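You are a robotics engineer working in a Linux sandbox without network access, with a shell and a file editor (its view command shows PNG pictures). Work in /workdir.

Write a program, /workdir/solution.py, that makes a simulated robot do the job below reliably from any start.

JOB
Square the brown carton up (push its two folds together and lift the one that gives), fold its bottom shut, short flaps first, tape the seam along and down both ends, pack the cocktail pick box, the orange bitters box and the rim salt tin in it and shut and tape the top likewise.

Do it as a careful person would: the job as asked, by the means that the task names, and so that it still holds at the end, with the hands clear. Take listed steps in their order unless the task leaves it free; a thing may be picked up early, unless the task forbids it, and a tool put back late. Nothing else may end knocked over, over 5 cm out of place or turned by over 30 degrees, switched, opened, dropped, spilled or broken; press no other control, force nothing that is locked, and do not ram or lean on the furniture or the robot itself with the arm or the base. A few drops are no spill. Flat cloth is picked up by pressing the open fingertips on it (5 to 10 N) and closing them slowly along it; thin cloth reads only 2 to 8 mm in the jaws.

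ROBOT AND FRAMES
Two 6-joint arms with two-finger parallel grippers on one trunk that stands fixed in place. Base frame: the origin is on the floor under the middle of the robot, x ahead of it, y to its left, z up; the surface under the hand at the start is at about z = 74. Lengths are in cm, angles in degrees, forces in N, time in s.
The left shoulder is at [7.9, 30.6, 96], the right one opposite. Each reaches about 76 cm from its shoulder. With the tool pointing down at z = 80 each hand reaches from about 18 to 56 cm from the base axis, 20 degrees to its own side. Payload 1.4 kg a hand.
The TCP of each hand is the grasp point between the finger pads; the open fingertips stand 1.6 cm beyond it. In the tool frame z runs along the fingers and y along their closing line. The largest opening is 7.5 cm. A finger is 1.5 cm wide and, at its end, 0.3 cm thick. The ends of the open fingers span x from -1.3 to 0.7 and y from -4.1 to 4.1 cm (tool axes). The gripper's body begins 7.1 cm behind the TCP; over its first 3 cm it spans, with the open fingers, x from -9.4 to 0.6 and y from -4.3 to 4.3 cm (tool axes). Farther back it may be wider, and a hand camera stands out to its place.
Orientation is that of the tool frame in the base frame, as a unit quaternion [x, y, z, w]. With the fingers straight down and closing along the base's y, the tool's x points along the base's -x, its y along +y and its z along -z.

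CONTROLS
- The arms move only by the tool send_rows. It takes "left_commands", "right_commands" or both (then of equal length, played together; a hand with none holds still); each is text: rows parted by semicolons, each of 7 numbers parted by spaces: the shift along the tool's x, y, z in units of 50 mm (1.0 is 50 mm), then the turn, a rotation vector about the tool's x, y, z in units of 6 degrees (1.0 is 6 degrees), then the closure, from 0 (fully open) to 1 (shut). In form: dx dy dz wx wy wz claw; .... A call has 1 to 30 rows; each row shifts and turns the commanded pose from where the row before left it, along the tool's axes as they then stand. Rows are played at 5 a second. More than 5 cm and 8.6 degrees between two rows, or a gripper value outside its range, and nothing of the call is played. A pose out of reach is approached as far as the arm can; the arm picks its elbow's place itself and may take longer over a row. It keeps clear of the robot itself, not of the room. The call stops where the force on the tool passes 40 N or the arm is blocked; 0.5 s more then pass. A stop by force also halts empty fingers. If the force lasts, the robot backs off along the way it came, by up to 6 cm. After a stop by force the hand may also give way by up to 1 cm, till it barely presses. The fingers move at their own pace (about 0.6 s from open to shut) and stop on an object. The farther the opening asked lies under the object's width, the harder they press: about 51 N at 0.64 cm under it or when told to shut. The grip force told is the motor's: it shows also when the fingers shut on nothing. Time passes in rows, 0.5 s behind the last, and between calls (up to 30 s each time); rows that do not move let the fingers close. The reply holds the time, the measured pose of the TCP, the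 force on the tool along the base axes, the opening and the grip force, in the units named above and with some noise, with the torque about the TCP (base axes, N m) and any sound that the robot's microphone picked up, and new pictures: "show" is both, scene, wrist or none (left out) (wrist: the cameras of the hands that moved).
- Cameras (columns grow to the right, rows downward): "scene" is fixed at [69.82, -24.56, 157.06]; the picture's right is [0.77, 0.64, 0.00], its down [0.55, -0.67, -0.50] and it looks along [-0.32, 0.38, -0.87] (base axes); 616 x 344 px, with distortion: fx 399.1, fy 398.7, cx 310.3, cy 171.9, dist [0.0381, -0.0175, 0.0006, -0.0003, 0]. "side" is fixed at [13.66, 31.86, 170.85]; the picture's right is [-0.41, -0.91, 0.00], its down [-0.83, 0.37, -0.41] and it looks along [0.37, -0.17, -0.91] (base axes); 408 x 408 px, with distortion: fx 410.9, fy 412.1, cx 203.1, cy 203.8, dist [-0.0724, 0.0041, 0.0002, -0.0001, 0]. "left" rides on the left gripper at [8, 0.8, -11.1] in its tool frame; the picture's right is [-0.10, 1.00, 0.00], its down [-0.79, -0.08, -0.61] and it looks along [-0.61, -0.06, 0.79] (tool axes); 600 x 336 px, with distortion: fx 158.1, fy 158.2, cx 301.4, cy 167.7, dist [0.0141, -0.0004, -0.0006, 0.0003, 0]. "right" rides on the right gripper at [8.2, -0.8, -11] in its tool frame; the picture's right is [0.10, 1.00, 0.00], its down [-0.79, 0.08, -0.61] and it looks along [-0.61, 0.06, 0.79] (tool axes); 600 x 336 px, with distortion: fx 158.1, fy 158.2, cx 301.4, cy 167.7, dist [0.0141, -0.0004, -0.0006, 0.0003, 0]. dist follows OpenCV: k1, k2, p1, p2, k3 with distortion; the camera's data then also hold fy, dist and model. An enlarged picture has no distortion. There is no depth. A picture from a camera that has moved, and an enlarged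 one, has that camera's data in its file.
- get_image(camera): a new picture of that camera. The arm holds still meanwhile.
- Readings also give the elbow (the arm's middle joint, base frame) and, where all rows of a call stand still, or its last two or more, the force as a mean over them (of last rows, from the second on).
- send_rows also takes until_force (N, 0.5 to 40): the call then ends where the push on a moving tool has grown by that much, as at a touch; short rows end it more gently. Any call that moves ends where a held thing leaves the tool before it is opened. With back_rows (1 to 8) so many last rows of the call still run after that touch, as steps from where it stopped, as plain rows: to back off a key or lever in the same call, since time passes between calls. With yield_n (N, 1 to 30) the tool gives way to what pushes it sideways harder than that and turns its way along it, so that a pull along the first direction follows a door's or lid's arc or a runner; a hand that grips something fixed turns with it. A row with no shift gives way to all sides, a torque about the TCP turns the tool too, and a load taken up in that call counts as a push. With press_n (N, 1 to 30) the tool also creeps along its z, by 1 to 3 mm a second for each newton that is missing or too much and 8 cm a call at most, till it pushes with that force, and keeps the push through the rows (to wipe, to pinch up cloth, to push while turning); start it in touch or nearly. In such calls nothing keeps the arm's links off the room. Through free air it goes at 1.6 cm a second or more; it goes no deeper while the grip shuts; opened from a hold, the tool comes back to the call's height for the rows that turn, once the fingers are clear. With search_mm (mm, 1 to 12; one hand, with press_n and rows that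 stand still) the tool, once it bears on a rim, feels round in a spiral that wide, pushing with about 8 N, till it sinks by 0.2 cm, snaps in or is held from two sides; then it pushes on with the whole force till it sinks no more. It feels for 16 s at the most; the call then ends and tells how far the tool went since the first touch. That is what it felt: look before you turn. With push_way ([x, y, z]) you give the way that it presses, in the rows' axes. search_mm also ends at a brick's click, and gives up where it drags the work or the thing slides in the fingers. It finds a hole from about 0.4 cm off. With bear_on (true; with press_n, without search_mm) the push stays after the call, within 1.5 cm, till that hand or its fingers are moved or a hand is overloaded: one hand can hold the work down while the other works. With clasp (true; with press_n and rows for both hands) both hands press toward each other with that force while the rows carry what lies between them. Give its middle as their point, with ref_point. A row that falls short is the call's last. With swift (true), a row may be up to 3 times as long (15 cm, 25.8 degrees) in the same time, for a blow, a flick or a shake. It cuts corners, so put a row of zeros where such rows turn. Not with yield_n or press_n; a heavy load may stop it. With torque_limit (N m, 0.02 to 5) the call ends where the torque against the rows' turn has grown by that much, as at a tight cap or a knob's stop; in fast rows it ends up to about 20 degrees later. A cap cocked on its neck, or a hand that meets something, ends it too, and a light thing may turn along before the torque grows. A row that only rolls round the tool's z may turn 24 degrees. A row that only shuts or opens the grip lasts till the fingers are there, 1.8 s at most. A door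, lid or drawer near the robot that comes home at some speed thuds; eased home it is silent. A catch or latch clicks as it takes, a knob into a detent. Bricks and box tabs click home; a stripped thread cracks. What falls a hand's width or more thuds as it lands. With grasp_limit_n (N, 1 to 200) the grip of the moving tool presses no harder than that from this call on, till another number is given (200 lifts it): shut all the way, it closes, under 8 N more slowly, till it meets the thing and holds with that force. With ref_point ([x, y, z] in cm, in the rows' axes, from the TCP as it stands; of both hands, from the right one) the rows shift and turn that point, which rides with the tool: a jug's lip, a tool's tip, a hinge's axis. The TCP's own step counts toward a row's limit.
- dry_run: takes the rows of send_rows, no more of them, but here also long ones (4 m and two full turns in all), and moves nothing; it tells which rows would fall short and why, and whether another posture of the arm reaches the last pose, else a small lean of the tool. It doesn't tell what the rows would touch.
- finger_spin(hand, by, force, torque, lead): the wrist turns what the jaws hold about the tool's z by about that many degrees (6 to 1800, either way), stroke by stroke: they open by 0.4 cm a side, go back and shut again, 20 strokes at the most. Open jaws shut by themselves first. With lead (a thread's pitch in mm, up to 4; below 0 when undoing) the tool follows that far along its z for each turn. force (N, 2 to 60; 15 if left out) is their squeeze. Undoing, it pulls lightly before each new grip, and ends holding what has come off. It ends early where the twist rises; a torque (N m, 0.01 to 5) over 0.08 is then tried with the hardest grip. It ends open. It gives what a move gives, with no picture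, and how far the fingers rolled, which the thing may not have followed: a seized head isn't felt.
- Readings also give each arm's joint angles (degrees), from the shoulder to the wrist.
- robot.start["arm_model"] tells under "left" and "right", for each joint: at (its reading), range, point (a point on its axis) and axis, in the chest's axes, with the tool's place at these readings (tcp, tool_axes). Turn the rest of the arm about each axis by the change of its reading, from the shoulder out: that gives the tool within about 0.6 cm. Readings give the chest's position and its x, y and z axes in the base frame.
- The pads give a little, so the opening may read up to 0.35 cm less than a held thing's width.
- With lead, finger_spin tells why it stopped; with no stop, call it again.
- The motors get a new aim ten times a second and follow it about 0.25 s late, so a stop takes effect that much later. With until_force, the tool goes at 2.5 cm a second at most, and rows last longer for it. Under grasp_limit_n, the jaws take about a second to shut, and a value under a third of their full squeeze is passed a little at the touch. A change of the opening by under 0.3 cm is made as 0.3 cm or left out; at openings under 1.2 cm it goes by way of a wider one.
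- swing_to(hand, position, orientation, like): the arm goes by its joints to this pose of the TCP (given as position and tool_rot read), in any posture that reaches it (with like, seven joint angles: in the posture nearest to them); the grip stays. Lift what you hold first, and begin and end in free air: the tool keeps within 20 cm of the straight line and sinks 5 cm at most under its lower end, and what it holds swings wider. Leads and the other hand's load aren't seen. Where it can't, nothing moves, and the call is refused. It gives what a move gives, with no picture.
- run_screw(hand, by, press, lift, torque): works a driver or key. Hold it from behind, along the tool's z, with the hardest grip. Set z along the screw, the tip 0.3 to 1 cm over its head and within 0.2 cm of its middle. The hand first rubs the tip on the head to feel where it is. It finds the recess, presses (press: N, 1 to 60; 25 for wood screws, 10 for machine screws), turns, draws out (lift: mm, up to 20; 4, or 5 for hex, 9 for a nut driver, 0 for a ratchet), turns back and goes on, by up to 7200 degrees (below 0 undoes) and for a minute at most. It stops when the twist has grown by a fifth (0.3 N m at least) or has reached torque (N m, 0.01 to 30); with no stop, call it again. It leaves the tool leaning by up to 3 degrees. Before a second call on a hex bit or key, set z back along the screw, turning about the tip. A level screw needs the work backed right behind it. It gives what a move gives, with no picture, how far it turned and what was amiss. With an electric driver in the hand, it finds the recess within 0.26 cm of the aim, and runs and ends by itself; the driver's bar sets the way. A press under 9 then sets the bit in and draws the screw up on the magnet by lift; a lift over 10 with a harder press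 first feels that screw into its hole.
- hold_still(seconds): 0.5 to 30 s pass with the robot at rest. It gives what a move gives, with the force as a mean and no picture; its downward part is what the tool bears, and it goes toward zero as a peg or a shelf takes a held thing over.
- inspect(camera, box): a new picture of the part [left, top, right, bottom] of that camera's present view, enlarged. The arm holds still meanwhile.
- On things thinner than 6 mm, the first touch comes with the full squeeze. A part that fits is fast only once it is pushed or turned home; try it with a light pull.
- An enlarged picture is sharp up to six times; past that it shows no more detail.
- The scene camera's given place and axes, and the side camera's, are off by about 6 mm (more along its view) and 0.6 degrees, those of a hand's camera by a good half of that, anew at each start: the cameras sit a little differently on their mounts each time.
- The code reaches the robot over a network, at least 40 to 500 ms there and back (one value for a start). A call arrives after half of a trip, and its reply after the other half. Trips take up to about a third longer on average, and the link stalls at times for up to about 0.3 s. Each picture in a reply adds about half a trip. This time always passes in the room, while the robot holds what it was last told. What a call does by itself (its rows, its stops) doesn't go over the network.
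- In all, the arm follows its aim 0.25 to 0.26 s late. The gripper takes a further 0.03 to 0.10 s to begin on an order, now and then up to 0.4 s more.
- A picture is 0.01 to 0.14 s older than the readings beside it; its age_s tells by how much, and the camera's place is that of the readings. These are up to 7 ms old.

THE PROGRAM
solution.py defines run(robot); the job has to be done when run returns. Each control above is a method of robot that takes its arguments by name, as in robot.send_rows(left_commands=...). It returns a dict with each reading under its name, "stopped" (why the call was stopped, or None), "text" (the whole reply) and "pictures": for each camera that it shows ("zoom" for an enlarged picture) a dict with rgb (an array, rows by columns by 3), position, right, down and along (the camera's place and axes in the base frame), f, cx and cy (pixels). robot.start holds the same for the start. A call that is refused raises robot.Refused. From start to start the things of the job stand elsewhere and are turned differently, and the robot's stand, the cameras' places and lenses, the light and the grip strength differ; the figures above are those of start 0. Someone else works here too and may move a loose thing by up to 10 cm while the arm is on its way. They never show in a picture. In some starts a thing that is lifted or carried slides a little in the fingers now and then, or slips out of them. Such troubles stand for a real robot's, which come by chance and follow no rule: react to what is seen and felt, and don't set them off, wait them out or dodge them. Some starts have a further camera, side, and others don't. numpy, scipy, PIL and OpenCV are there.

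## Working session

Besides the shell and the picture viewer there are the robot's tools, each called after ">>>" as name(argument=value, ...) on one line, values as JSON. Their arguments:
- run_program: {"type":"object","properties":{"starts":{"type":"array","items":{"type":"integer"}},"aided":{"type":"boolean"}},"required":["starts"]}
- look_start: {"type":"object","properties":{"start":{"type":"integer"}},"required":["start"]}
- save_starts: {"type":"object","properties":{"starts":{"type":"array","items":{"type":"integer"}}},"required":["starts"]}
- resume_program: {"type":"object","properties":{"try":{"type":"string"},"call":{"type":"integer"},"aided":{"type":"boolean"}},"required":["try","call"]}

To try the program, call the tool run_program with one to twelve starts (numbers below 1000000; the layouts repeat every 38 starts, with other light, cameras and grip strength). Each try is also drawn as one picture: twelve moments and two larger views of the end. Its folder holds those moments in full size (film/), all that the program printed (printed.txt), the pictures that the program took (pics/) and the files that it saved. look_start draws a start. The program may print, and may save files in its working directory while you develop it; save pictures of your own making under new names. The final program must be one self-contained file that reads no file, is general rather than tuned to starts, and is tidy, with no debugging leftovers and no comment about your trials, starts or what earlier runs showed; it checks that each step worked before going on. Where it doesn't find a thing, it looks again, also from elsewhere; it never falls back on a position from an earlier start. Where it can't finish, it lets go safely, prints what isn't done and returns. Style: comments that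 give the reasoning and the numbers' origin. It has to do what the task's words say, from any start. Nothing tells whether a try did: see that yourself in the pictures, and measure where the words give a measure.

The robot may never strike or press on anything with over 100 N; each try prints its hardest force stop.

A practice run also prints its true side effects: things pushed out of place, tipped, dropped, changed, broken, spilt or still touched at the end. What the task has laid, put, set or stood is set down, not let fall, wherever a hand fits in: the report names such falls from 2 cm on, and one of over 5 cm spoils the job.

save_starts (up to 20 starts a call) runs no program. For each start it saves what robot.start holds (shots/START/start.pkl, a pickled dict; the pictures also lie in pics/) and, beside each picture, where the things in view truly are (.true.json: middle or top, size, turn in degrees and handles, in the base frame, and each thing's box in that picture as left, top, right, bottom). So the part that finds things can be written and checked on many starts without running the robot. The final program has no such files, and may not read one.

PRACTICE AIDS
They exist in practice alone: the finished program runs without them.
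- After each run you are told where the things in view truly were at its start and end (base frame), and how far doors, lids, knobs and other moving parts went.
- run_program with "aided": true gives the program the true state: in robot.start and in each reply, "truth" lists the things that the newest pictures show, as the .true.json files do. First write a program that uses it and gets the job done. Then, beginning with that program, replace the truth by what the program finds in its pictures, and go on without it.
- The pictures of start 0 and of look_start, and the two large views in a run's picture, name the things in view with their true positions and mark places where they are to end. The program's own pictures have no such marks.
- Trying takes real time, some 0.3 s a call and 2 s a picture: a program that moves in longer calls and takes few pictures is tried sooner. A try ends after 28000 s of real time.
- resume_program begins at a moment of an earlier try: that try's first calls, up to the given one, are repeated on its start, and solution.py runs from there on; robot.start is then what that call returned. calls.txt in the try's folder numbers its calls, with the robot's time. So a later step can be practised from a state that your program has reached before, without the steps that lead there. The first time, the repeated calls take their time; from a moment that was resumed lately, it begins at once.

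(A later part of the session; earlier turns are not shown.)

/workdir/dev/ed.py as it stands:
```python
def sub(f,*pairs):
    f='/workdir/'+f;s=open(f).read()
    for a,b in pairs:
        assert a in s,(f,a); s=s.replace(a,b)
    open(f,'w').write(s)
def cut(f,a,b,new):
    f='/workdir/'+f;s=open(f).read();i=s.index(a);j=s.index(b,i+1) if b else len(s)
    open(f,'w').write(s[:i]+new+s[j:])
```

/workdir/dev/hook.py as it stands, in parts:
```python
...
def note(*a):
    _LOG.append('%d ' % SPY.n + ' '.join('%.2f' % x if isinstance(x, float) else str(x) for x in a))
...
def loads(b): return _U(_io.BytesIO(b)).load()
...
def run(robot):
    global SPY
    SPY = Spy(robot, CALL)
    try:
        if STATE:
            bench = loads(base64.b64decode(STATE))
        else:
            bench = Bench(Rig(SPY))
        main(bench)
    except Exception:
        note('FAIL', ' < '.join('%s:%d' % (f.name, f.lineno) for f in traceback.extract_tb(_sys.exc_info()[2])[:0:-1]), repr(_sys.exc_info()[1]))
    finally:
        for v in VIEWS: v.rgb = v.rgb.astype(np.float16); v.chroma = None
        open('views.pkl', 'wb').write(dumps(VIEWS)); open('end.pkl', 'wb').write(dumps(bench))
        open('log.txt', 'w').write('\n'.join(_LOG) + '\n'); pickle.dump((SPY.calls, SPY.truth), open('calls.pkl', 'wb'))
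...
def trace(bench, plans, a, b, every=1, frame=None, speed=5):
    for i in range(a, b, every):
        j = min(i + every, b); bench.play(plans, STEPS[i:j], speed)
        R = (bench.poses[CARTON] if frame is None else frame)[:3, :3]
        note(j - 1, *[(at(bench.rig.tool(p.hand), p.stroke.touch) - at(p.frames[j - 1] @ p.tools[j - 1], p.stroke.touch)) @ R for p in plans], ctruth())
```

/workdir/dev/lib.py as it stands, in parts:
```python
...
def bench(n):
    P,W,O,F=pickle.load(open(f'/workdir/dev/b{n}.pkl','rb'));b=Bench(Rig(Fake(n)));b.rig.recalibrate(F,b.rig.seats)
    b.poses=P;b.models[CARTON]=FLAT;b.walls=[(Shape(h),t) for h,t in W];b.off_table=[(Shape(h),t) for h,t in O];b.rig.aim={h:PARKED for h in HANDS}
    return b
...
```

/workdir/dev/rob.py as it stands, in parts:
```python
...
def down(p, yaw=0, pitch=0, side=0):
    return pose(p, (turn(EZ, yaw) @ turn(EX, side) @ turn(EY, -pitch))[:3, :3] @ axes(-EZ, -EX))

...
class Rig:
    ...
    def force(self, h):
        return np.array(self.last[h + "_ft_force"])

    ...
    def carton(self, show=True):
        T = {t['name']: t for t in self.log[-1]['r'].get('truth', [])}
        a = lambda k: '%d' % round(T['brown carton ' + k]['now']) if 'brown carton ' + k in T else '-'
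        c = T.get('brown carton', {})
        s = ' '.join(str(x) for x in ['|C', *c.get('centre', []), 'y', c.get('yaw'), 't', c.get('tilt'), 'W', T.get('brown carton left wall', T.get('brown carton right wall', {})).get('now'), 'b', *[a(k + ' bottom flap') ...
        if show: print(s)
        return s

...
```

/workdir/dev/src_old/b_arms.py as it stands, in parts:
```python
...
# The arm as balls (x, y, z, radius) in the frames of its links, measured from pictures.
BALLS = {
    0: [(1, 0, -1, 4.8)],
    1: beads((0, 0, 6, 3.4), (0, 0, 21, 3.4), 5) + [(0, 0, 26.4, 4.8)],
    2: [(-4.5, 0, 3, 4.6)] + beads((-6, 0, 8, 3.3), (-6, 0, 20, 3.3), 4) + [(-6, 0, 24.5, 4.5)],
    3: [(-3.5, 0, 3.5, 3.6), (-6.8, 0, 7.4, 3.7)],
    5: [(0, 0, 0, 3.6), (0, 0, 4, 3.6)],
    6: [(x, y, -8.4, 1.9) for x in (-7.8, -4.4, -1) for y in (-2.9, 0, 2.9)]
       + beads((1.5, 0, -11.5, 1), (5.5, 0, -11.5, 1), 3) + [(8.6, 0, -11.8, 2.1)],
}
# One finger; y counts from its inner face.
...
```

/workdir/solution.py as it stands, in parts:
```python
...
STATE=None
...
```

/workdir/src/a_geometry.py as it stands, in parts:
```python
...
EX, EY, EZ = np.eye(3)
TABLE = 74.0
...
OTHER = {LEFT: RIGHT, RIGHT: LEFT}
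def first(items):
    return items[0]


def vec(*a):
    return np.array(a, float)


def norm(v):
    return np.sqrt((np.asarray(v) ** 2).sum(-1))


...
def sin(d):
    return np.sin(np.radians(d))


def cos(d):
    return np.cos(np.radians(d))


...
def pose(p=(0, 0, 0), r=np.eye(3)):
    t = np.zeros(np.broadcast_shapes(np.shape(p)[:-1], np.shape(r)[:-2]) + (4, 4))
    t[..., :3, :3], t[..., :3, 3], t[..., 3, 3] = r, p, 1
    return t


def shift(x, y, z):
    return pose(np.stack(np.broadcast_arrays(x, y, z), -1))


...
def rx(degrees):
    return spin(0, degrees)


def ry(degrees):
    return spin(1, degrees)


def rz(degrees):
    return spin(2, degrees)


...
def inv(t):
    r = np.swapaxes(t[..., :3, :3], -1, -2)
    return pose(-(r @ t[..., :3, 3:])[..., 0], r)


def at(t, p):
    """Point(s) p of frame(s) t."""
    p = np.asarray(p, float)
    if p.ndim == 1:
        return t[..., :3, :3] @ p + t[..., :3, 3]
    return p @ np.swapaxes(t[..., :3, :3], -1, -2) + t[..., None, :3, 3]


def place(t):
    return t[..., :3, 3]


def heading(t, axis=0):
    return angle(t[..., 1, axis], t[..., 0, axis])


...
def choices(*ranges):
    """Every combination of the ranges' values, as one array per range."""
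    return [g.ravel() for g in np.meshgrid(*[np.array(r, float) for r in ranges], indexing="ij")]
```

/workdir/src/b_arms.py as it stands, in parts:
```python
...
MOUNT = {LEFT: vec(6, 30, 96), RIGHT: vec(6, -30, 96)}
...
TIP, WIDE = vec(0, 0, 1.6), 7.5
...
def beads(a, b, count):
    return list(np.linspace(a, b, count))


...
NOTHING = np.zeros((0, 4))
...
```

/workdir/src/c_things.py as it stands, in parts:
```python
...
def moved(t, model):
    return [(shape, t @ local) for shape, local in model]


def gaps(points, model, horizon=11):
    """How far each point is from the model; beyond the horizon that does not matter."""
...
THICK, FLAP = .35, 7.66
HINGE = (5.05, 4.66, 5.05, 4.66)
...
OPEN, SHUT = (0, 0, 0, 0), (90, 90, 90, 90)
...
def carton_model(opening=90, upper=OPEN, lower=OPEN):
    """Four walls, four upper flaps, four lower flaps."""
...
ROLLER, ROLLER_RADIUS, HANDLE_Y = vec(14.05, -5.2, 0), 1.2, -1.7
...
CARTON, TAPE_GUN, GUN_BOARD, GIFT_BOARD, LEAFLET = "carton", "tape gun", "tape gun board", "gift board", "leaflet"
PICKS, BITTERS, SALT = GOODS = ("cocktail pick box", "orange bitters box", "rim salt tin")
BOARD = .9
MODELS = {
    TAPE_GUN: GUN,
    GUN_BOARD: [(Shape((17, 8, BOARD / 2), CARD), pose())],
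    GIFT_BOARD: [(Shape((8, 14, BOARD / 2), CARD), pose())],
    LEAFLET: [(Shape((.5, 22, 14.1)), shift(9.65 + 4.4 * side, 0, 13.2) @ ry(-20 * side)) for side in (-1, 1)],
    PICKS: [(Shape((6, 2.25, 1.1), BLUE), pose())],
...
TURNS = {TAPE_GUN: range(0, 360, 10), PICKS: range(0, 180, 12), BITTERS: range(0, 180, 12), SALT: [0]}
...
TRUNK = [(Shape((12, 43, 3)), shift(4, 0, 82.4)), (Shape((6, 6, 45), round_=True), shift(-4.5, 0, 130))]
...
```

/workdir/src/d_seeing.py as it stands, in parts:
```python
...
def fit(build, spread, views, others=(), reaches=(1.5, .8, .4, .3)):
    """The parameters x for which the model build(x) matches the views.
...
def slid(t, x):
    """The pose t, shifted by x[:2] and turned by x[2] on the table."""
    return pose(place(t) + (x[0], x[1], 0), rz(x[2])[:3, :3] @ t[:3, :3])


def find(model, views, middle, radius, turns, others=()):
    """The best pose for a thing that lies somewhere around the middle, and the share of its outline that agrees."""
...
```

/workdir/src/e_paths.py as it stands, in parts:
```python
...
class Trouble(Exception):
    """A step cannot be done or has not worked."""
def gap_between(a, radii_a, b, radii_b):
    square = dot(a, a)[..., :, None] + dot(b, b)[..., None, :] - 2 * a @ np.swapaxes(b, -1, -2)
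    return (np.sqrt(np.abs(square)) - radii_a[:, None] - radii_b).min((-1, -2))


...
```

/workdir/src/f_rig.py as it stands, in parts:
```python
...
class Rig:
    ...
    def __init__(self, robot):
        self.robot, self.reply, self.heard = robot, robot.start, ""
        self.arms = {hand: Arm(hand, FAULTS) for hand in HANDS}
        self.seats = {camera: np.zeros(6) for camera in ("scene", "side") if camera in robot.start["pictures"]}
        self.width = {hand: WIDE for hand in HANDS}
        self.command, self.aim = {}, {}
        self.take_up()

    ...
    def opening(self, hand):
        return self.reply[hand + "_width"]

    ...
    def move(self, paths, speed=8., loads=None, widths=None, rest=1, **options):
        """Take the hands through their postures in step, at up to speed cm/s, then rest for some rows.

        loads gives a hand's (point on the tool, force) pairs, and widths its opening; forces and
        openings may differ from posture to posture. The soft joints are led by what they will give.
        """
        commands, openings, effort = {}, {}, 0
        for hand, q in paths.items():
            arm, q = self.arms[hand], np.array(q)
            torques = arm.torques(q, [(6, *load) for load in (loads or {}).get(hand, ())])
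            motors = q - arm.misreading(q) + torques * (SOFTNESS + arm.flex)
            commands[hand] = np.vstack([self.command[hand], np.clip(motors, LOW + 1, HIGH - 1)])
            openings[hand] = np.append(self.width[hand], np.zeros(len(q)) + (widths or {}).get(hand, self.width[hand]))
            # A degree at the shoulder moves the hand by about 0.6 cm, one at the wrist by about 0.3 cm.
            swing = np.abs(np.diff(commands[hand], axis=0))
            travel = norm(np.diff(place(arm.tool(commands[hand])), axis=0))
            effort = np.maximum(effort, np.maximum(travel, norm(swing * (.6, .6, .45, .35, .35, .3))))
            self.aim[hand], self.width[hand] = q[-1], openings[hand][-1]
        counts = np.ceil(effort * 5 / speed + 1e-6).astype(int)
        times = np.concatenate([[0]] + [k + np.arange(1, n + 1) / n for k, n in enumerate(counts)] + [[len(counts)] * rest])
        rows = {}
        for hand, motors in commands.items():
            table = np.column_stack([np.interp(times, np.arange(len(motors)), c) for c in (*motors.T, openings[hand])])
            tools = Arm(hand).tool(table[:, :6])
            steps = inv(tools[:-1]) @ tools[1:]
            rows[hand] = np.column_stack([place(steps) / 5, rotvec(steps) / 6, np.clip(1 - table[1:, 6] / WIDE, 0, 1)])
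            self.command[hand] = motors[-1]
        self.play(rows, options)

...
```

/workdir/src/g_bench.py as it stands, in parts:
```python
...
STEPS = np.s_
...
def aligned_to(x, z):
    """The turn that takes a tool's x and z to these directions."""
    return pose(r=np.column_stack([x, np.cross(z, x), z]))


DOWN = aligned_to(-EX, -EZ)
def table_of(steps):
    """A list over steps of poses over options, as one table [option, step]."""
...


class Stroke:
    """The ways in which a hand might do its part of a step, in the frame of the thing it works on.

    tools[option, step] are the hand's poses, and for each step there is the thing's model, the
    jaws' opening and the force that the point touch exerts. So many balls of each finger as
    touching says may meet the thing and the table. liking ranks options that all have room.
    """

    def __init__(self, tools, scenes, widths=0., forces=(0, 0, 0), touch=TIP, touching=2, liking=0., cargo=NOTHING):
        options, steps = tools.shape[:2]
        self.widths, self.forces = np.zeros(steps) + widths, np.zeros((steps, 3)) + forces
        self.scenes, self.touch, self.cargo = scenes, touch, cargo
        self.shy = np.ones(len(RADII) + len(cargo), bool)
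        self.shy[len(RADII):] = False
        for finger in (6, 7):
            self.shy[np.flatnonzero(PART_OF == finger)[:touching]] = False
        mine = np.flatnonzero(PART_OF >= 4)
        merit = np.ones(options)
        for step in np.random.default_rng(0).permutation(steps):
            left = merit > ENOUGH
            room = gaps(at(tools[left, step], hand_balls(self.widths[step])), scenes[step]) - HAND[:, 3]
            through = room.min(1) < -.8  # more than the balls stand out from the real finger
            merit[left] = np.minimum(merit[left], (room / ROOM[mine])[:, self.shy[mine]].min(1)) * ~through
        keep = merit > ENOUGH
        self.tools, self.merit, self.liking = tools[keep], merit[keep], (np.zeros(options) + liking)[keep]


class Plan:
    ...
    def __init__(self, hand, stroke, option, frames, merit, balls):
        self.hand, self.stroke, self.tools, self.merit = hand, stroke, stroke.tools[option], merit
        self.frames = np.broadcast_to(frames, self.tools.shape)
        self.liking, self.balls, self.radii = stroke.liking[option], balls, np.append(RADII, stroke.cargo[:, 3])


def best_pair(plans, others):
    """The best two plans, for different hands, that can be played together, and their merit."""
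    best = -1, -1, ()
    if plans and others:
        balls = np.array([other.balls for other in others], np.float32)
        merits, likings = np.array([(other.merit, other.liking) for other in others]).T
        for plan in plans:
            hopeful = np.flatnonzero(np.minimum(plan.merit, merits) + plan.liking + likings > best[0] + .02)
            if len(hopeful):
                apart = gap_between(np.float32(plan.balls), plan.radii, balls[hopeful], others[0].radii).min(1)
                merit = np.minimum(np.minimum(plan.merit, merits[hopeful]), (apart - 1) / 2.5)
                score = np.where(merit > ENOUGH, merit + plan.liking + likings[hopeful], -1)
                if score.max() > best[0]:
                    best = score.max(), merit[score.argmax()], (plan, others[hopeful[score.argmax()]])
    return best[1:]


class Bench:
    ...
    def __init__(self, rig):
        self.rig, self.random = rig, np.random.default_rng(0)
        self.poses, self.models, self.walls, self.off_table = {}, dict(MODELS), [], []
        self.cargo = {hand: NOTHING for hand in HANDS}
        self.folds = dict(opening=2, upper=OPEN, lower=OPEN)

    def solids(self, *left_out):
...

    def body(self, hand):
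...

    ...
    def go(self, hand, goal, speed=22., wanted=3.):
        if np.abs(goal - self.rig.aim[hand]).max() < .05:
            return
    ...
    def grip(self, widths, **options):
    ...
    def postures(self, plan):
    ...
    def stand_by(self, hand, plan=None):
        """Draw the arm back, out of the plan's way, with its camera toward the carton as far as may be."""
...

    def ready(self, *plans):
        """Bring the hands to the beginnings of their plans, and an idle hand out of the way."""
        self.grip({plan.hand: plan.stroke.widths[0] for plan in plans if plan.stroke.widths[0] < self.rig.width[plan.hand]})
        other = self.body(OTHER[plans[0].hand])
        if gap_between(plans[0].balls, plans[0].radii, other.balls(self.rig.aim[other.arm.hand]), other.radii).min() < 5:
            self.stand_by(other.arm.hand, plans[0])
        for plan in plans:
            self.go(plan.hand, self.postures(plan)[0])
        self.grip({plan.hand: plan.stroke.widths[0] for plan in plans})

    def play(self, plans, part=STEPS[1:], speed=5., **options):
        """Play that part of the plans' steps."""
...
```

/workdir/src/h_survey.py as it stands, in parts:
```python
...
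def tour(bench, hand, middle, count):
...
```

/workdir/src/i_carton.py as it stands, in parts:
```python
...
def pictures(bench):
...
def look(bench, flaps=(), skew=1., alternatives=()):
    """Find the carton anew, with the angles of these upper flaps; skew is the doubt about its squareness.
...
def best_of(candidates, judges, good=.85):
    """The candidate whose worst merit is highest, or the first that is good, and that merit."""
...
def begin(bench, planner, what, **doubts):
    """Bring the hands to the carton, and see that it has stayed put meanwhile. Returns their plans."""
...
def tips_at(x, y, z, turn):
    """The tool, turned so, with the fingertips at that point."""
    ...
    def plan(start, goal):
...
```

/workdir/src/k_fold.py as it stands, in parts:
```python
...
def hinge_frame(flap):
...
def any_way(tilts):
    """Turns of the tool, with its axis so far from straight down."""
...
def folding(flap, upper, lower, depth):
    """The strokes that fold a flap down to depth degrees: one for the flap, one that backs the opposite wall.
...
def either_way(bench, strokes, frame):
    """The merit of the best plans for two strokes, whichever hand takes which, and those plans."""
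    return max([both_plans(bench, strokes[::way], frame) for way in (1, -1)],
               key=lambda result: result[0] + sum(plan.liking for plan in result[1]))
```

```bash
cd /workdir/dev && ./L
```

```text
/workdir/runs/046_start0
92 fold 0.68 ['left', 'right']
99 look 0.74 1 [-0.  0.] 96.08 [] err [-0.8 -0.3  0.1] 0.9 |C 28.8 1.9 86.6 y -105.0 t 90 W 96 b 0 0 0 0 t 0 0 0 0
100 3 [-0.   0.2  0.1] [-0.3  0.2  0.1] |C 29.0 3.0 86.6 y -105.0 t 90 W 85 b 0 16 0 0 t 0 0 0 0
101 6 [-0.   0.2  0.1] [-0.2 -0.1  0.1] |C 29.0 3.0 86.6 y -106.0 t 90 W 85 b 0 56 0 -4 t 0 0 0 0
102 9 [ 0.2 -0.  -0.1] [-0.2  0.   0. ] |C 29.0 2.9 86.6 y -106.0 t 90 W 87 b 0 101 0 -2 t 0 0 0 0
103 12 [ 0.2 -0.  -0.1] [-1.5  0.5 -0.3] |C 27.3 0.5 86.7 y -101.0 t 90 W 88 b 0 136 0 -2 t 0 0 1 0
104 14 [ 0.2 -0.  -0.1] [-2.7  0.8 -0.2] |C 26.8 -0.1 86.7 y -100.0 t 90 W 87 b 0 164 0 -2 t 0 0 1 0
106 17 [ 0.1  0.1 -0.1] [-0.3 -0.  -0.1] |C 27.4 1.0 86.6 y -100.0 t 90 W 87 b 0 114 0 -2 t 0 0 1 0
110 look 0.71 1 [-1.3 -0.3] 87.60 [100.3] err [-0.8 -0.2  0.1] 0.8 |C 27.4 1.0 86.6 y -100.0 t 90 W 87 b 0 114 0 -2 t 0 0 1 0
110 == checkpoint f1163
110 fold 1.00 ['left', 'right']
118 look 0.81 1 [-0.1  0. ] 86.97 [] err [-0.9 -0.3  0.1] 1.0 |C 27.4 1.0 86.6 y -100.0 t 90 W 87 b 0 114 0 -2 t 0 0 1 0
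119 3 [-0.2 -0.2  0.2] [ 0.  -0.2  0.1] |C 27.5 1.2 86.6 y -100.0 t 90 W 87 b 21 105 0 -1 t 0 0 1 0
120 6 [-0.1 -0.2  0. ] [ 0.  -0.2 -0. ] |C 27.6 1.3 86.6 y -100.0 t 90 W 87 b 63 104 0 -1 t 0 0 0 0
121 9 [-0.3 -0.2 -0. ] [ 0.1 -0.1  0. ] |C 27.6 1.3 86.6 y -100.0 t 90 W 87 b 102 98 0 -1 t 0 0 0 0
122 11 [-0.8 -0.2  0. ] [ 0.1 -0.1  0. ] |C 27.7 2.0 87.2 y -100.0 t 90 W 87 b 130 98 0 -1 t 0 0 1 0
126 14 [ 0.  -0.  -0.2] [ 0.1 -0.  -0.1] |C 27.7 2.8 86.6 y -101.0 t 90 W 87 b 79 98 0 -1 t 0 0 1 0
130 look 0.94 1 [0.5 1.6] 87.56 [79.6] err [-0.7 -0.3  0.1] 0.9 |C 27.7 2.8 86.6 y -101.0 t 90 W 87 b 79 98 0 -1 t 0 0 1 0
130 == checkpoint f3125
130 fold 0.68 ['left', 'right']
137 look 0.74 1 [-0.2 -0.1] 88.47 [] err [-0.9 -0.3  0.1] 1.0 |C 27.7 2.8 86.6 y -101.0 t 90 W 87 b 79 98 0 -1 t 0 0 1 0
138 3 [-0.2 -0.1 -0. ] [ 0.1 -0.1  0.1] |C 27.7 3.0 86.6 y -101.0 t 90 W 87 b 104 98 0 -1 t 0 0 1 0
139 6 [-1.1 -0.3 -0.1] [ 0.1 -0.1  0.1] |C 27.6 4.5 86.6 y -104.0 t 90 W 87 b 136 98 0 -1 t 0 0 1 0
140 8 [-1.9 -0.5 -0.2] [ 0.1 -0.1  0.1] |C 28.1 4.6 87.1 y -101.0 t 90 W 88 b 163 98 0 -1 t 0 0 1 0
142 11 [-0.2  0.  -0.1] [ 0.1 -0.  -0.1] |C 28.1 4.0 86.6 y -100.0 t 90 W 87 b 98 98 0 -1 t 0 0 1 0
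146 look 0.74 1 [0.5 1.3] 88.36 [89.1] err [-0.8 -0.3  0.1] 1.1 |C 28.1 4.0 86.6 y -100.0 t 90 W 87 b 98 98 0 -1 t 0 0 1 0
146 == checkpoint f3163
146 fold 1.00 ['left', 'right']
153 look 0.76 1 [-0.   0.2] 87.70 [] err [-0.9 -0.2  0.1] 1.0 |C 28.1 4.0 86.6 y -100.0 t 90 W 87 b 98 98 0 -1 t 0 0 1 0
154 3 [-0.2  0.1  0.1] [-0.1 -0.   0. ] |C 28.2 4.0 86.6 y -100.0 t 90 W 88 b 98 98 21 -1 t 0 0 1 1
155 6 [-0.4  0.1 -0.2] [-0.1 -0.   0.1] |C 28.2 4.0 86.6 y -100.0 t 90 W 88 b 98 98 62 -1 t 0 0 1 1
156 9 [-0.2 -0.4  0.5] [ 0.1 -0.1  0.1] |C 28.1 4.0 86.6 y -100.0 t 90 W 88 b 98 98 91 -1 t 0 0 2 1
158 12 [-0.   0.1 -0. ] [ 0.  -0.   0.1] |C 28.1 4.0 86.6 y -100.0 t 90 W 88 b 98 98 52 -1 t 0 0 2 1
162 look 0.72 1 [ 0.1 -0.1] 88.43 [50.9] err [-0.8 -0.2  0.1] 0.8 |C 28.1 4.0 86.6 y -100.0 t 90 W - b 98 98 52 -1 t 0 0 2 1
162 == checkpoint f093
162 fold 1.00 ['left', 'right']
169 look 0.74 1 [-0.  -0.1] 88.38 [] err [-0.8 -0.3  0.1] 0.9 |C 28.1 4.0 86.6 y -100.0 t 90 W 88 b 98 98 52 -1 t 0 0 2 1
170 3 [ 0.1 -0.2 -0. ] [0.  0.2 0. ] |C 28.3 4.1 86.6 y -100.0 t 90 W 87 b 98 98 52 23 t 0 0 1 1
171 6 [ 0.6 -0.5 -0.5] [-0.   0.2  0. ] |C 28.3 4.1 86.6 y -100.0 t 90 W 87 b 98 98 52 68 t 0 0 2 1
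172 9 [-0.2 -0.4  0.3] [0.1 0.  0.1] |C 28.4 4.0 86.6 y -100.0 t 90 W 87 b 98 98 52 90 t 0 0 1 2
174 12 [ 0.  -0.1  0.2] [ 0.  -0.1  0. ] |C 28.3 3.9 86.6 y -100.0 t 90 W 87 b 98 98 52 52 t 0 0 1 2
178 look 0.80 1 [ 0.2 -0. ] 87.97 [52.2] err [-0.9 -0.2  0.1] 1.0 |C 28.3 3.9 86.6 y -100.0 t 90 W 87 b 98 98 52 52 t 0 0 1 2
178 == checkpoint f293
```

```bash
cd /workdir/dev
cat > z3.py <<'E'
def main(bench):
    for flap,depth in ((2,93),(0,93)):
        s=folding(flap,bench.folds['upper'],OPEN,depth)
        plans=begin(bench,lambda f:either_way(bench,s,f),'fold')
        n=s[0].tools.shape[1];H=bench.poses[CARTON]@hinge_frame(flap)
        trace(bench,plans,1,6,1,H)
        if SPY.now['brown carton %s bottom flap'%('back' if flap else 'front')]['now']>35: return
        bench.play(plans,STEPS[4::-1])
        look(bench,[flap],3)
E
./B z3.py 046 f3125
```

```text
/workdir/runs/046_start0/cp_f3125_130.pkl
```

>>> resume_program(try="046_start0", call=130, aided=true)

```text
start 0: the program ran to its end; ended at 460 s after 36 calls; force stops 0; side effects: carton front bottom is still touched; picture: runs/047_start0/film.png
truly, at the start (base frame, cm): brown carton middle [41.3, 12.3, 74.2], turned -105.0 degrees; cocktail pick box middle [41.1, 44.8, 76.0], turned -141.0 degrees; brown carton inside top [37.0, 13.5, 81.8], turned -105.0 degrees; orange bitters box middle [46.7, 37.8, 76.9], turned -141.0 degrees; rim salt tin middle [35.3, 52.0, 76.8], turned -141.0 degrees; brown carton back bottom flap middle [28.8, 0.1, 75.1], turned to 0.0 degrees (shut 90.0, open 0.0); brown carton back wall middle [37.4, -2.2, 75.1], turned to 178.0 degrees (shut 90.0, open 0.0); gift board middle [40.8, 45.2, 74.4], turned -141.0 degrees; brown carton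 front bottom flap middle [32.7, 14.6, 74.2], turned to 0.0 degrees (shut 90.0, open 0.0); brown carton back top flap middle [46.0, -4.5, 75.1], turned to 0.0 degrees (shut 90.0, open 0.0); brown carton left bottom flap middle [33.9, 17.4, 74.8], turned to 0.0 degrees (shut 90.0, open 0.0); brown carton left wall middle [42.1, 15.2, 74.8], turned to 2.0 degrees (shut 90.0, open 0.0); brown carton front top flap middle [49.9, 10.0, 74.2], turned to 0.0 degrees (shut 90.0, open 0.0); brown carton left top flap middle [50.3, 13.0, 74.8], turned to 0.0 degrees (shut 90.0, open 0.0); red tape gun middle [45.7, -29.5, 77.8], turned -17.0 degrees; tape gun board middle [46.1, -29.9, 74.4], turned -107.0 degrees
truly, at the end (base frame, cm): brown carton middle [26.1, 4.6, 88.1], turned -107.0 degrees; cocktail pick box middle [41.1, 44.8, 76.0], turned -141.0 degrees; brown carton inside top [33.8, 2.3, 91.8], turned -107.0 degrees; orange bitters box middle [46.7, 37.8, 76.9], turned -141.0 degrees; rim salt tin middle [35.3, 52.0, 76.8], turned -141.0 degrees; brown carton front bottom flap middle [27.0, 4.3, 97.0], turned to 1.2 degrees (shut 90.0, open 0.0); brown carton back wall middle [40.5, -0.4, 86.6], turned to 92.4 degrees (shut 90.0, open 0.0); brown carton back bottom flap middle [40.5, -0.4, 95.4], turned to 13.4 degrees (shut 90.0, open 0.0); brown carton left bottom flap middle [35.7, 8.6, 92.7], turned to 78.9 degrees (shut 90.0, open 0.0); brown carton right bottom flap middle [31.8, -4.7, 91.5], turned to 97.7 degrees (shut 90.0, open 0.0); brown carton back top flap middle [39.6, -0.1, 77.8], turned to 1.5 degrees (shut 90.0, open 0.0); brown carton right wall middle [30.2, -8.1, 87.4], turned to 87.6 degrees (shut 90.0, open 0.0); brown carton left wall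 middle [36.4, 12.3, 87.4], turned to 87.6 degrees (shut 90.0, open 0.0); brown carton front top flap middle [25.2, 4.9, 79.3], turned to -0.1 degrees (shut 90.0, open 0.0); brown carton right top flap middle [29.4, -7.9, 78.9], turned to 0.0 degrees (shut 90.0, open 0.0); brown carton left top flap middle [35.6, 12.6, 78.9], turned to -0.0 degrees (shut 90.0, open 0.0)
truly, parts that move: brown carton back bottom flap turns from 90 (shut) to 0 (open) degrees: 0 at the start, -3.8 to 30.8 on the way, 13.4 at the end; brown carton back wall turns from 90 (shut) to 0 (open) degrees: 178 at the start, 84.1 to 178 on the way, 92.4 at the end; brown carton front bottom flap turns from 90 (shut) to 0 (open) degrees: 0 at the start, -0.5 to 2.7 on the way, 1.2 at the end; brown carton back top flap turns from 90 (shut) to 0 (open) degrees: 0 at the start, 0 to 10.9 on the way, 1.5 at the end; brown carton left bottom flap turns from 90 (shut) to 0 (open) degrees: 0 at the start, 0 to 130.8 on the way, 78.9 at the end; brown carton left wall turns from 90 (shut) to 0 (open) degrees: 2 at the start, 2 to 95.9 on the way, 87.6 at the end; brown carton front top flap turns from 90 (shut) to 0 (open) degrees: 0 at the start, -0.1 to 1.6 on the way, -0.1 at the end; brown carton left top flap turns from 90 (shut) to 0 (open) degrees: 0 at the start, 0 to 0 on the way, -0 at the end
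```

```bash
cd /workdir/dev && ./L
```

```text
/workdir/runs/047_start0
130 fold 1.00 ['left', 'right']
138 look 0.88 1 [-0. -0.] 87.70 [] err [-0.7 -0.3  0.1] 0.9 |C 27.7 2.8 86.6 y -101.0 t 90 W 87 b 79 98 0 -1 t 0 0 1 0
139 1 [ 0.4 -0.1 -0.2] [-0.1  0.3  0.1] |C 28.0 2.8 86.6 y -101.0 t 90 W 87 b 79 98 0 1 t 0 0 1 1
140 2 [ 0.2 -0.1 -0.1] [-0.1  0.2  0.1] |C 28.0 2.8 86.6 y -101.0 t 90 W 87 b 79 98 0 10 t 0 0 1 1
141 3 [ 0.1 -0.1 -0.1] [-0.2  0.2  0.1] |C 28.0 2.8 86.6 y -101.0 t 90 W 87 b 79 98 0 21 t 0 0 0 1
142 4 [-0.4 -0.1  0.1] [-0.2  0.2  0.1] |C 28.0 2.8 86.6 y -101.0 t 90 W 87 b 79 98 0 28 t 0 0 1 1
143 5 [-0.9  0.   0.6] [-0.1  0.2  0.1] |C 27.9 2.8 86.6 y -101.0 t 90 W 87 b 80 98 0 31 t 0 0 2 0
148 look 0.90 1 [ 0.4 -0.1] 87.45 [15.5] err [-0.8 -0.3  0.1] 0.9 |C 28.2 2.7 86.6 y -102.0 t 90 W 87 b 79 98 0 14 t 0 0 0 0
148 fold 1.00 ['left', 'right']
156 look 0.85 1 [ 0.1 -0. ] 87.49 [] err [-0.7 -0.3  0.1] 0.8 |C 28.2 2.7 86.6 y -102.0 t 90 W 87 b 79 98 0 14 t 0 0 0 0
157 1 [-0.   0.1  0. ] [-0.1 -0.1 -0.1] |C 28.3 2.6 86.8 y -102.0 t 90 W 88 b 79 98 2 14 t 0 0 0 0
158 2 [-0.   0.4 -0.1] [-0.1 -0.1 -0.1] |C 28.5 4.2 89.3 y -108.0 t 101 W 88 b 79 98 3 14 t 0 0 0 0
159 3 [-0.2  0.4 -0.4] [ 0.2 -0.1 -0.5] |C 29.0 3.9 91.0 y -107.0 t 109 W 88 b 79 98 2 13 t 0 0 0 0
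160 4 [-0.3 -0.1 -0.1] [ 1.  -0.1 -0.8] |C 29.8 3.6 90.9 y -107.0 t 110 W 88 b 79 98 2 13 t 0 0 0 6
161 5 [-0.4 -0.6  0.1] [ 1.6 -0.1 -1.2] |C 30.6 3.4 90.7 y -107.0 t 111 W 88 b 79 98 1 13 t 0 0 0 11
166 look 0.34 5 [-1.1  0.9] 85.50 [-9.9] err [ 0.4 -0.9 -0.7] 1.6 |C 26.1 4.6 88.1 y -107.0 t 96 W 88 b 79 98 1 13 t 0 0 0 2
166 FAIL look:1212 < main:1594 Trouble('the carton does not look as it should')
```

```bash
cd /workdir/dev
ls e*.py; cat e13.py; cat e1[6-9].py | head -70; cut -c1-170 ../runs/027*/printed.txt | head -30
```

```text
e1.py
e10.py
e11.py
e12.py
e13.py
e14.py
e15.py
e16.py
e2.py
e3.py
e4.py
e5.py
e6.py
e7.py
e8.py
e9.py
ed.py
def main(g):
    S = shift(34.4, 4.25, 91.9) @ turn(EZ, 113)
    H = down((-6.5, -1.7, 0), 180, 0)
    R = lambda s, z, psi, fs=0, fz=0: weigh(S @ gunat(s, z, psi) @ H, H, S[:3, :3] @ vec(fs, 0, fz))
    def step(*a, pic=0, **k):
        g.move(right=R(*a), speed=4, spin=15, wait=1); g.tell(str(a), ['right'], c=1)
        t = g.truth['red tape gun']
        print('     gun err', at(inv(S), t['centre']) - gunat(*a[:3])[:3, 3], 'roller read', at(inv(S) @ g.read('right') @ inv(H), (14.1, -5, 0)))
        if pic: g.zoom('scene', at(S, (-10, 0, 0)), 9)
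    a = shift(0, 0, 9) @ g.aim['right']
    g.move(right=[a] + jpath('right', a, R(-18, 0, 15)))
    step(-13, -4.5, 15, pic=1)
    step(-12, -4.5, 15, 3, pic=1)
    step(-12, -2, 15, 3)
    step(-12, 0, 15, 3, pic=1)
    step(-11, 1.4, 15, 1, -1)
    step(-8, 1.3, 15, 0, -4, pic=1)
    step(-6, 4, 15, 0, 0, pic=1)
def main(g):
    c = g.truth['brown carton']
    F = shift(c['centre'][0], c['centre'][1], TABLE) @ turn(EZ, c['yaw'] + 90)
    M = at(F, (0, -7.5, 0))
    park = dict(left=down((30, 40, 96)), right=down((30, -40, 96)))
    g.move(left=park['left'], right=park['right'])
    out = []
    for h, sg in (('right', 1), ('left', -1)):
        for d, yaw, pitch, side in (((6, 0, 20), 0, 0, 0), ((6, 0, 20), 40, 0, 0), ((0, 8, 20), 90, 0, 0), ((-3, 0, 20), 140, 0, 0), ((3, -6, 20), -60, 0, 0), ((3, 0, 14), 0, 35, 0), ((6, -4, 18), 0, 0, 40), ((6, 4, 18), 0, 0, -20),
                                    ((0, -10, 18), 0, 10, 0), ((6, 10, 18), 0, 10, 0), ((2, 0, 14), 40, 55, 0), ((6, 0, 20), 0, 0, 0)):
            T = down(M + vec(d[0], sg * d[1], d[2]), sg * yaw, pitch, sg * side)
            if margin(h, T) < 3: continue
            g.move(**{h: T}, wait=2)
            p = g.look(h); r = g.last
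            out.append(dict(h=h, p=p, read=g.read(h), q=r[h + '_joint angles'], aim=T, truth=dict(g.truth), label=(yaw, pitch, side)))
        g.move(**{h: park[h]})
    pickle.dump(out, open('views.pkl', 'wb'))
```

```bash
cd /workdir/dev && grep -n -A4 "def weigh" *.py | head -12; python3 - <<'E'
from ed import *
sub('src/f_rig.py',("        self.command, self.aim = {}, {}\n","        self.command, self.aim, self.borne = {}, {}, {hand: [] for hand in HANDS}\n"),
("for load in (loads or {}).get(hand, ())])","for load in (loads or {}).get(hand, []) + self.borne[hand]])"))
sub('src/g_bench.py',("touching=2, liking=0., cargo=NOTHING):","touching=2, liking=0., cargo=NOTHING,\n                 grasps=0):"),
("liking ranks options that all have room.\n","liking ranks options that all have room.\n    grasps numbers the options by how the hand holds the thing.\n"),
("(np.zeros(options) + liking)[keep]\n","(np.zeros(options) + liking)[keep]\n        self.grasps = (np.zeros(options, int) + grasps)[keep]\n"),
("        self.frames = np.broadcast_to(frames, self.tools.shape)","        self.frames, self.grasp = np.broadcast_to(frames, self.tools.shape), stroke.grasps[option]"),
("        self.cargo = {hand: NOTHING for hand in HANDS}\n","        self.cargo, self.held = {hand: NOTHING for hand in HANDS}, {}\n"))
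sub('src/c_things.py',("RESTS = ","""BALLS = {
    TAPE_GUN: np.array([(3.3 + 3 * cos(a), .75 + 3 * sin(a), -.2, 2.9) for a in range(0, 360, 45)]
                       + beads((-14, HANDLE_Y, 0, 1.7), (-4, HANDLE_Y, 0, 1.7), 4) + [(9.5, -2, 0, 2.7), (13, -4.3, 0, 2.5)]),
    PICKS: np.array([(x, y, 0, 1.3) for x in np.linspace(-4.8, 4.8, 5) for y in (-1.1, 1.1)]),
    BITTERS: np.array(beads((-3.6, 0, 0, 2.2), (3.6, 0, 0, 2.2), 4)),
    SALT: np.array([(cos(a), sin(a), 0, 2) for a in range(0, 360, 90)]),
}
WIDTHS = {TAPE_GUN: 2.2, PICKS: 4.5, BITTERS: 4, SALT: 5.5}
RESTS = """))
sub('dev/hook.py',("            bench = loads(base64.b64decode(STATE))\n","            bench = loads(base64.b64decode(STATE))\n            for o, k, v in ((bench, 'held', {}), (bench.rig, 'borne', {h: [] for h in HANDS})): o.__dict__.setdefault(k, v)\n"))
E
cat > ../src/l_handle.py <<'E'


# ---------------------------------------------------------------- taking up and setting down

GUN_WEIGHT, GUN_MIDDLE = 4., vec(1, 0, 0)
LIFT = 5.


class Slipped(Trouble):
    """A thing is not, or no longer, in the fingers."""


def locate(bench, name, hand=None):
    """Find a loose thing anew; if it does not show from here, look for it with that hand's camera."""
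    views = pictures(bench)
    for _ in range(3):
        t, model, others = bench.poses[name], bench.models[name], bench.solids(name)
        x, share, count = fit(lambda x: moved(slid(t, x), model), (2, 2, 10), views, others)
        results = [(share * (count > 15), slid(t, x))]
        if first(results[0]) < .5:
            results += [find(model, views, vec(*place(t)[:2], TABLE + base + RESTS[name]), 16, TURNS[name], others)[::-1]
                        for base in (BOARD, 0)]
        share, t = max(results, key=first)
        note('locate', name, share, len(results), terr(name, t))
        if share > .35:
            bench.poses[name] = t
            return
        views += tour(bench, hand or min(HANDS, key=lambda hand: norm(MOUNT[hand] - place(t))), place(bench.poses[name]), 3)
    raise Trouble(f"the {name} is lost from sight")


def grasping(name, tools, liking=0., grasps=None):
    """Come down on a thing with open jaws. Played backward, it is letting go."""
    above = shift(0, 0, LIFT) @ tools
    return Stroke(table_of([above, shift(0, 0, LIFT / 2) @ tools, tools]), 3 * [MODELS[name]], min(WIDTHS[name] + 2.6, WIDE),
                  touching=10, liking=liking, grasps=np.arange(len(tools)) if grasps is None else grasps)


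@functools.cache
def any_grasp(name):
    along = {TAPE_GUN: (-6.5, -8, -10), PICKS: (-3, 0, 3), BITTERS: (-3, 0, 3), SALT: [0]}[name]
    x, yaw, pitch = choices(along, range(0, 360, 20 if name == SALT else 180), range(-20, 51, 10))
    y, z = (HANDLE_Y, -1.6) if name == TAPE_GUN else (0, -.3)
    return grasping(name, tips_at(x, y, z, rz(yaw) @ ry(-pitch) @ DOWN), -np.abs(pitch) / 200 - np.abs(x) / 30)


def matching(takes, leaves):
    """The merit of the best plans for taking and for leaving a thing that hold it alike, and those plans."""
    best = {plan.grasp: plan for plan in leaves[::-1]}
    pairs = [(plan, best[plan.grasp]) for plan in takes if plan.grasp in best]
    return max([(min(a.merit, b.merit), (a, b)) for a, b in pairs], key=liked, default=(-1, ()))


def reach_for(bench, name, planner):
    """Bring a hand over the thing, and see that it has stayed put meanwhile. Returns the planner's plans."""
    for _ in range(4):
        t = bench.poses[name]
        merit, plans = planner(t)
        if not plans:
            break
        note('take', name, merit, plans[0].hand)
        bench.ready(plans[0])
        locate(bench, name, plans[0].hand)
        change = bench.poses[name] @ inv(t)
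        if norm(at(change @ t, BALLS[name][:, :3]) - at(t, BALLS[name][:, :3])).max() < 1.2:
            plans[0].frames = change @ plans[0].frames
            bench.ready(plans[0])
            return plans
    raise Slipped(f"the {name} has been moved")


def take(bench, name, plan):
    rig, hand, t = bench.rig, plan.hand, bench.poses[name]
    bench.play([plan])
    bench.grip({hand: 0}, grasp_limit_n=200 if name == TAPE_GUN else 15)  # the goods' boxes are thin
    held = inv(plan.frames[-1] @ plan.tools[-1]) @ t
    bench.held[hand] = name, held
    if not holds(bench, hand):
        del bench.held[hand]
        bench.grip({hand: WIDE})
        bench.play([plan], STEPS[::-1])
        raise Slipped(f"the fingers have missed the {name}")
    del bench.poses[name]
    bench.cargo[hand] = cargo_of(name, held)
    if name == TAPE_GUN:
        rig.borne[hand] = [(at(held, GUN_MIDDLE), GUN_WEIGHT * EZ)]
    rig.move({hand: bench.postures(plan)[::-1]}, 5)


def cargo_of(name, held):
    return np.column_stack([at(held, BALLS[name][:, :3]), BALLS[name][:, 3]])


def holds(bench, hand):
    return abs(bench.rig.opening(hand) - WIDTHS[bench.held[hand][0]] + .1) < .5


def let_go(bench, hand, width):
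    name, held = bench.held.pop(hand)
    bench.cargo[hand], bench.rig.borne[hand] = NOTHING, []
    bench.rig.move({hand: [bench.rig.aim[hand]]}, 4)
    bench.grip({hand: width})


def set_down(bench, plan):
    hand, name = plan.hand, bench.held[plan.hand][0]
    bench.clear_way(plan)
    bench.go(hand, bench.postures(plan)[0], 15)
    bench.rig.move({hand: bench.postures(plan)}, 4)
    let_go(bench, hand, plan.stroke.widths[-1])
    bench.poses[name] = plan.frames[-1]
    bench.play([plan], STEPS[::-1], 8)


def fetching(bench, name, hand, start):
    """The planner for taking the thing from the start to some goal."""
    def plans(t):
        return bench.plans(hand, any_grasp(name), t, [name], 200)

    takes = plans(start)
    return lambda goal: matching(takes, takes and plans(goal))


def transfer(bench, name, goal):
    plans = reach_for(bench, name, lambda t: max([fetching(bench, name, hand, t)(goal) for hand in HANDS], key=liked))
    take(bench, name, plans[0])
    set_down(bench, plans[1])
    locate(bench, name)


def resting_places(bench, name):
    """Poses in which the thing lies free, wholly on a board or wholly on the table; the nearest first."""
    t, balls = bench.poses[name], BALLS[name]
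    x, y, turn, base = choices(range(-30, 31, 2), range(-30, 31, 2), range(-180, 180, 15) if name != SALT else [0], (0, BOARD))
    poses = shift(t[0, 3] + x, t[1, 3] + y, TABLE + base + RESTS[name]) @ rz(heading(t) + turn)
    order = np.argsort(np.hypot(x, y) + np.abs(turn) / 15)
    poses, base = poses[order], base[order]
    points, foot = at(poses, balls[:, :3]), balls[:, 3] > RESTS[name] - .1
    off_boards = gaps(points[:, foot] * (1, 1, 0) + TABLE * EZ, bench.solids(*set(bench.poses) - {GUN_BOARD, GIFT_BOARD}))
    steady = np.where(base > 0, off_boards.max(1) < .1, (off_boards - balls[foot, 3]).min(1) > 1.5)
    steady &= gaps(points[:, foot], bench.off_table).min(1) > 4
    room = gaps(points, bench.solids(name, GUN_BOARD, GIFT_BOARD) + bench.walls + TRUNK) - balls[:, 3]
    return poses[steady & (room.min(1) > 3)]


def within_reach(bench, name, judge):
    """If the judge does not like where the thing lies, lay it where it does."""
    t = bench.poses[name]
    if (merit := judge(t)) < .45:
        fetchers = [fetching(bench, name, hand, t) for hand in HANDS]
        goal, better = best_of(resting_places(bench, name)[:3000],
                               [judge, lambda goal: max(fetch(goal)[0] for fetch in fetchers)], .7)
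        note('fetch', name, merit, better, goal is not None and (place(goal) - place(t), heading(goal) - heading(t)))
        if goal is not None and better > merit + .1:
            transfer(bench, name, goal)
E
cat > ../src/m_tape.py <<'E'


# ---------------------------------------------------------------- taping
# The seam's frame lies on the shut flaps, with x the way that the gun travels.

SEAM = shift(0, 0, HINGE[0] + THICK / 2) @ rz(90)
END, LEG = 10.5 + THICK, 4.7  # the end walls' outer faces, and how far the tape goes down them
# Only with the hand's camera toward its nose can the wrist hang the gun nose down.
GUN_GRASP = shift(-6.5, HANDLE_Y, 0) @ rz(180) @ DOWN
PRESSING = 4  # the number of steps in which the long flaps are pressed shut


def gun_stroke(steps, scene, held, liking=0.):
    """Each step is the roller's (x, z), how far the nose points forward, and the roller's (x, z) force."""
    tools = [SEAM @ shift(x, 0, z) @ ry(-lean) @ aligned_to(-EZ, EY) @ pose(-ROLLER) @ inv(held) for x, z, lean, *_ in steps]
    return Stroke(table_of(tools), len(steps) * [scene], forces=[SEAM[:3, :3] @ (ahead, 0, up) for *_, ahead, up in steps],
                  touch=at(held, ROLLER), cargo=cargo_of(TAPE_GUN, held), liking=liking)


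def taping(lower, held=inv(GUN_GRASP)):
    """The two stages of taping a seam, each as strokes for the gun's hand and for the one that holds the carton.

    First that hand holds the flaps shut ahead of the gun. When the tape does, it holds the carton behind the gun.
    """
    shut, r = carton_model(90, SHUT, lower), ROLLER_RADIUS
    near, far = vec(8, 16, 25), vec(-56, -64, -72)  # so that the gun's frame and its blade clear the end walls
    steps = PRESSING * [(-END - r - 3, -LEG, near, 0, 0)] + [
        (-END - r - .5, -LEG, near, 0, 0), (-END - r, -LEG, near, 4, 0), (-END - r, -.5, near, 4, 1),
        (-END - .7 * r, .7 * r - .3, near, 3, -2), (-END + .6, r, near, 1, -5), (-4, r, near, 1, -5), (2, r, near, 0, -5)]
    y, yaw, pitch, flip = choices((6.5, 8.5), (-30, -15, 0, 15, 30), range(-60, 61, 15), (90, 270))
    holding = [(6.5, 5.2, 0), (6.5, 3.4, 2), (5.8, 1.7, 10)] + (len(steps) - 3) * [(5, .2, 17)]
    ahead = Stroke(table_of([tips_at(0, y, SEAM[2, 3] + z, rz(yaw) @ rx(pitch) @ rz(flip) @ DOWN) for _, z, _ in holding]),
                   [carton_model(90, (fold, 90) * 2, lower) for fold in (52, 52, 70)] + (len(steps) - 3) * [shut],
                   [width for width, *_ in holding], [-force * EZ for *_, force in holding], touching=4, liking=-np.abs(yaw) / 150)
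    first_stage = gun_stroke(steps, shut, held, -np.abs(near - 16) / 100), ahead

    steps = [(2, r, lean, 0, -5) for lean in (0, -20, -40, far)] + [
        (6, r, far, 1, -5), (END - .6, r, far, 1, -5), (END + .7 * r, .7 * r - .3, far, -2, -3),
        (END + r, -.5, far, -4, -1), (END + r, -LEG, far, -4, -1),
        (END + r, -LEG, -45, -4, -1), (END + r + .6, -LEG, -32, -4, -1), (END + r + 1.1, -LEG, -20, -4, -1),
        (END + r + 1.6, -LEG - 1, -10, 0, -1), (END + r + 5, -LEG, -10, 0, 0)]
    turn = any_way((10, 30, 50))
    way, x, y = choices(range(len(turn)), (-4, 0, 4), (-8, -5))
    heights = 3 * [3] + (len(steps) - 3) * [.3]
    behind = Stroke(table_of([tips_at(x, y, SEAM[2, 3] + z, turn[way.astype(int)]) for z in heights]), len(steps) * [shut],
                    forces=[-16 * (z < 1) * EZ for z in heights], liking=-np.abs(x) / 30 + y / 50)
    return first_stage, (gun_stroke(steps, shut, held, -np.abs(far + 64) / 100), behind)
E
python3 - <<'E'
from ed import *
sub('src/g_bench.py',('''        other = self.body(OTHER[plans[0].hand])
        if gap_between(plans[0].balls, plans[0].radii, other.balls(self.rig.aim[other.arm.hand]), other.radii).min() < 5:
            self.stand_by(other.arm.hand, plans[0])
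''','''        self.clear_way(plans[0])
'''),('    def ready(self','''    def clear_way(self, plan):
        other = self.body(OTHER[plan.hand])
        if gap_between(plan.balls, plan.radii, other.balls(self.rig.aim[other.arm.hand]), other.radii).min() < 5:
            self.stand_by(other.arm.hand, plan)

    def ready(self'''),("def best_pair(",'''def liked(result):
    merit, plans = result
    return merit + sum(plan.liking for plan in plans)


def best_pair('''))
sub('src/k_fold.py',(''',
               key=lambda result: result[0] + sum(plan.liking for plan in result[1]))''',', key=liked)'))
E
```

```text
rob.py:146:def weigh(t, H, f, w=3.6):
rob.py-147-    """command so that the gun's roller pushes with f while the hand carries the gun"""
rob.py-148-    P = at(inv(H), (14.1, -5, 0)); M = at(inv(H), (2.5, -.5, 0))
rob.py-149-    return loaded('right', t, f + w * EZ, P, np.cross(at(t, M) - at(t, P), w * EZ) / 100)
```

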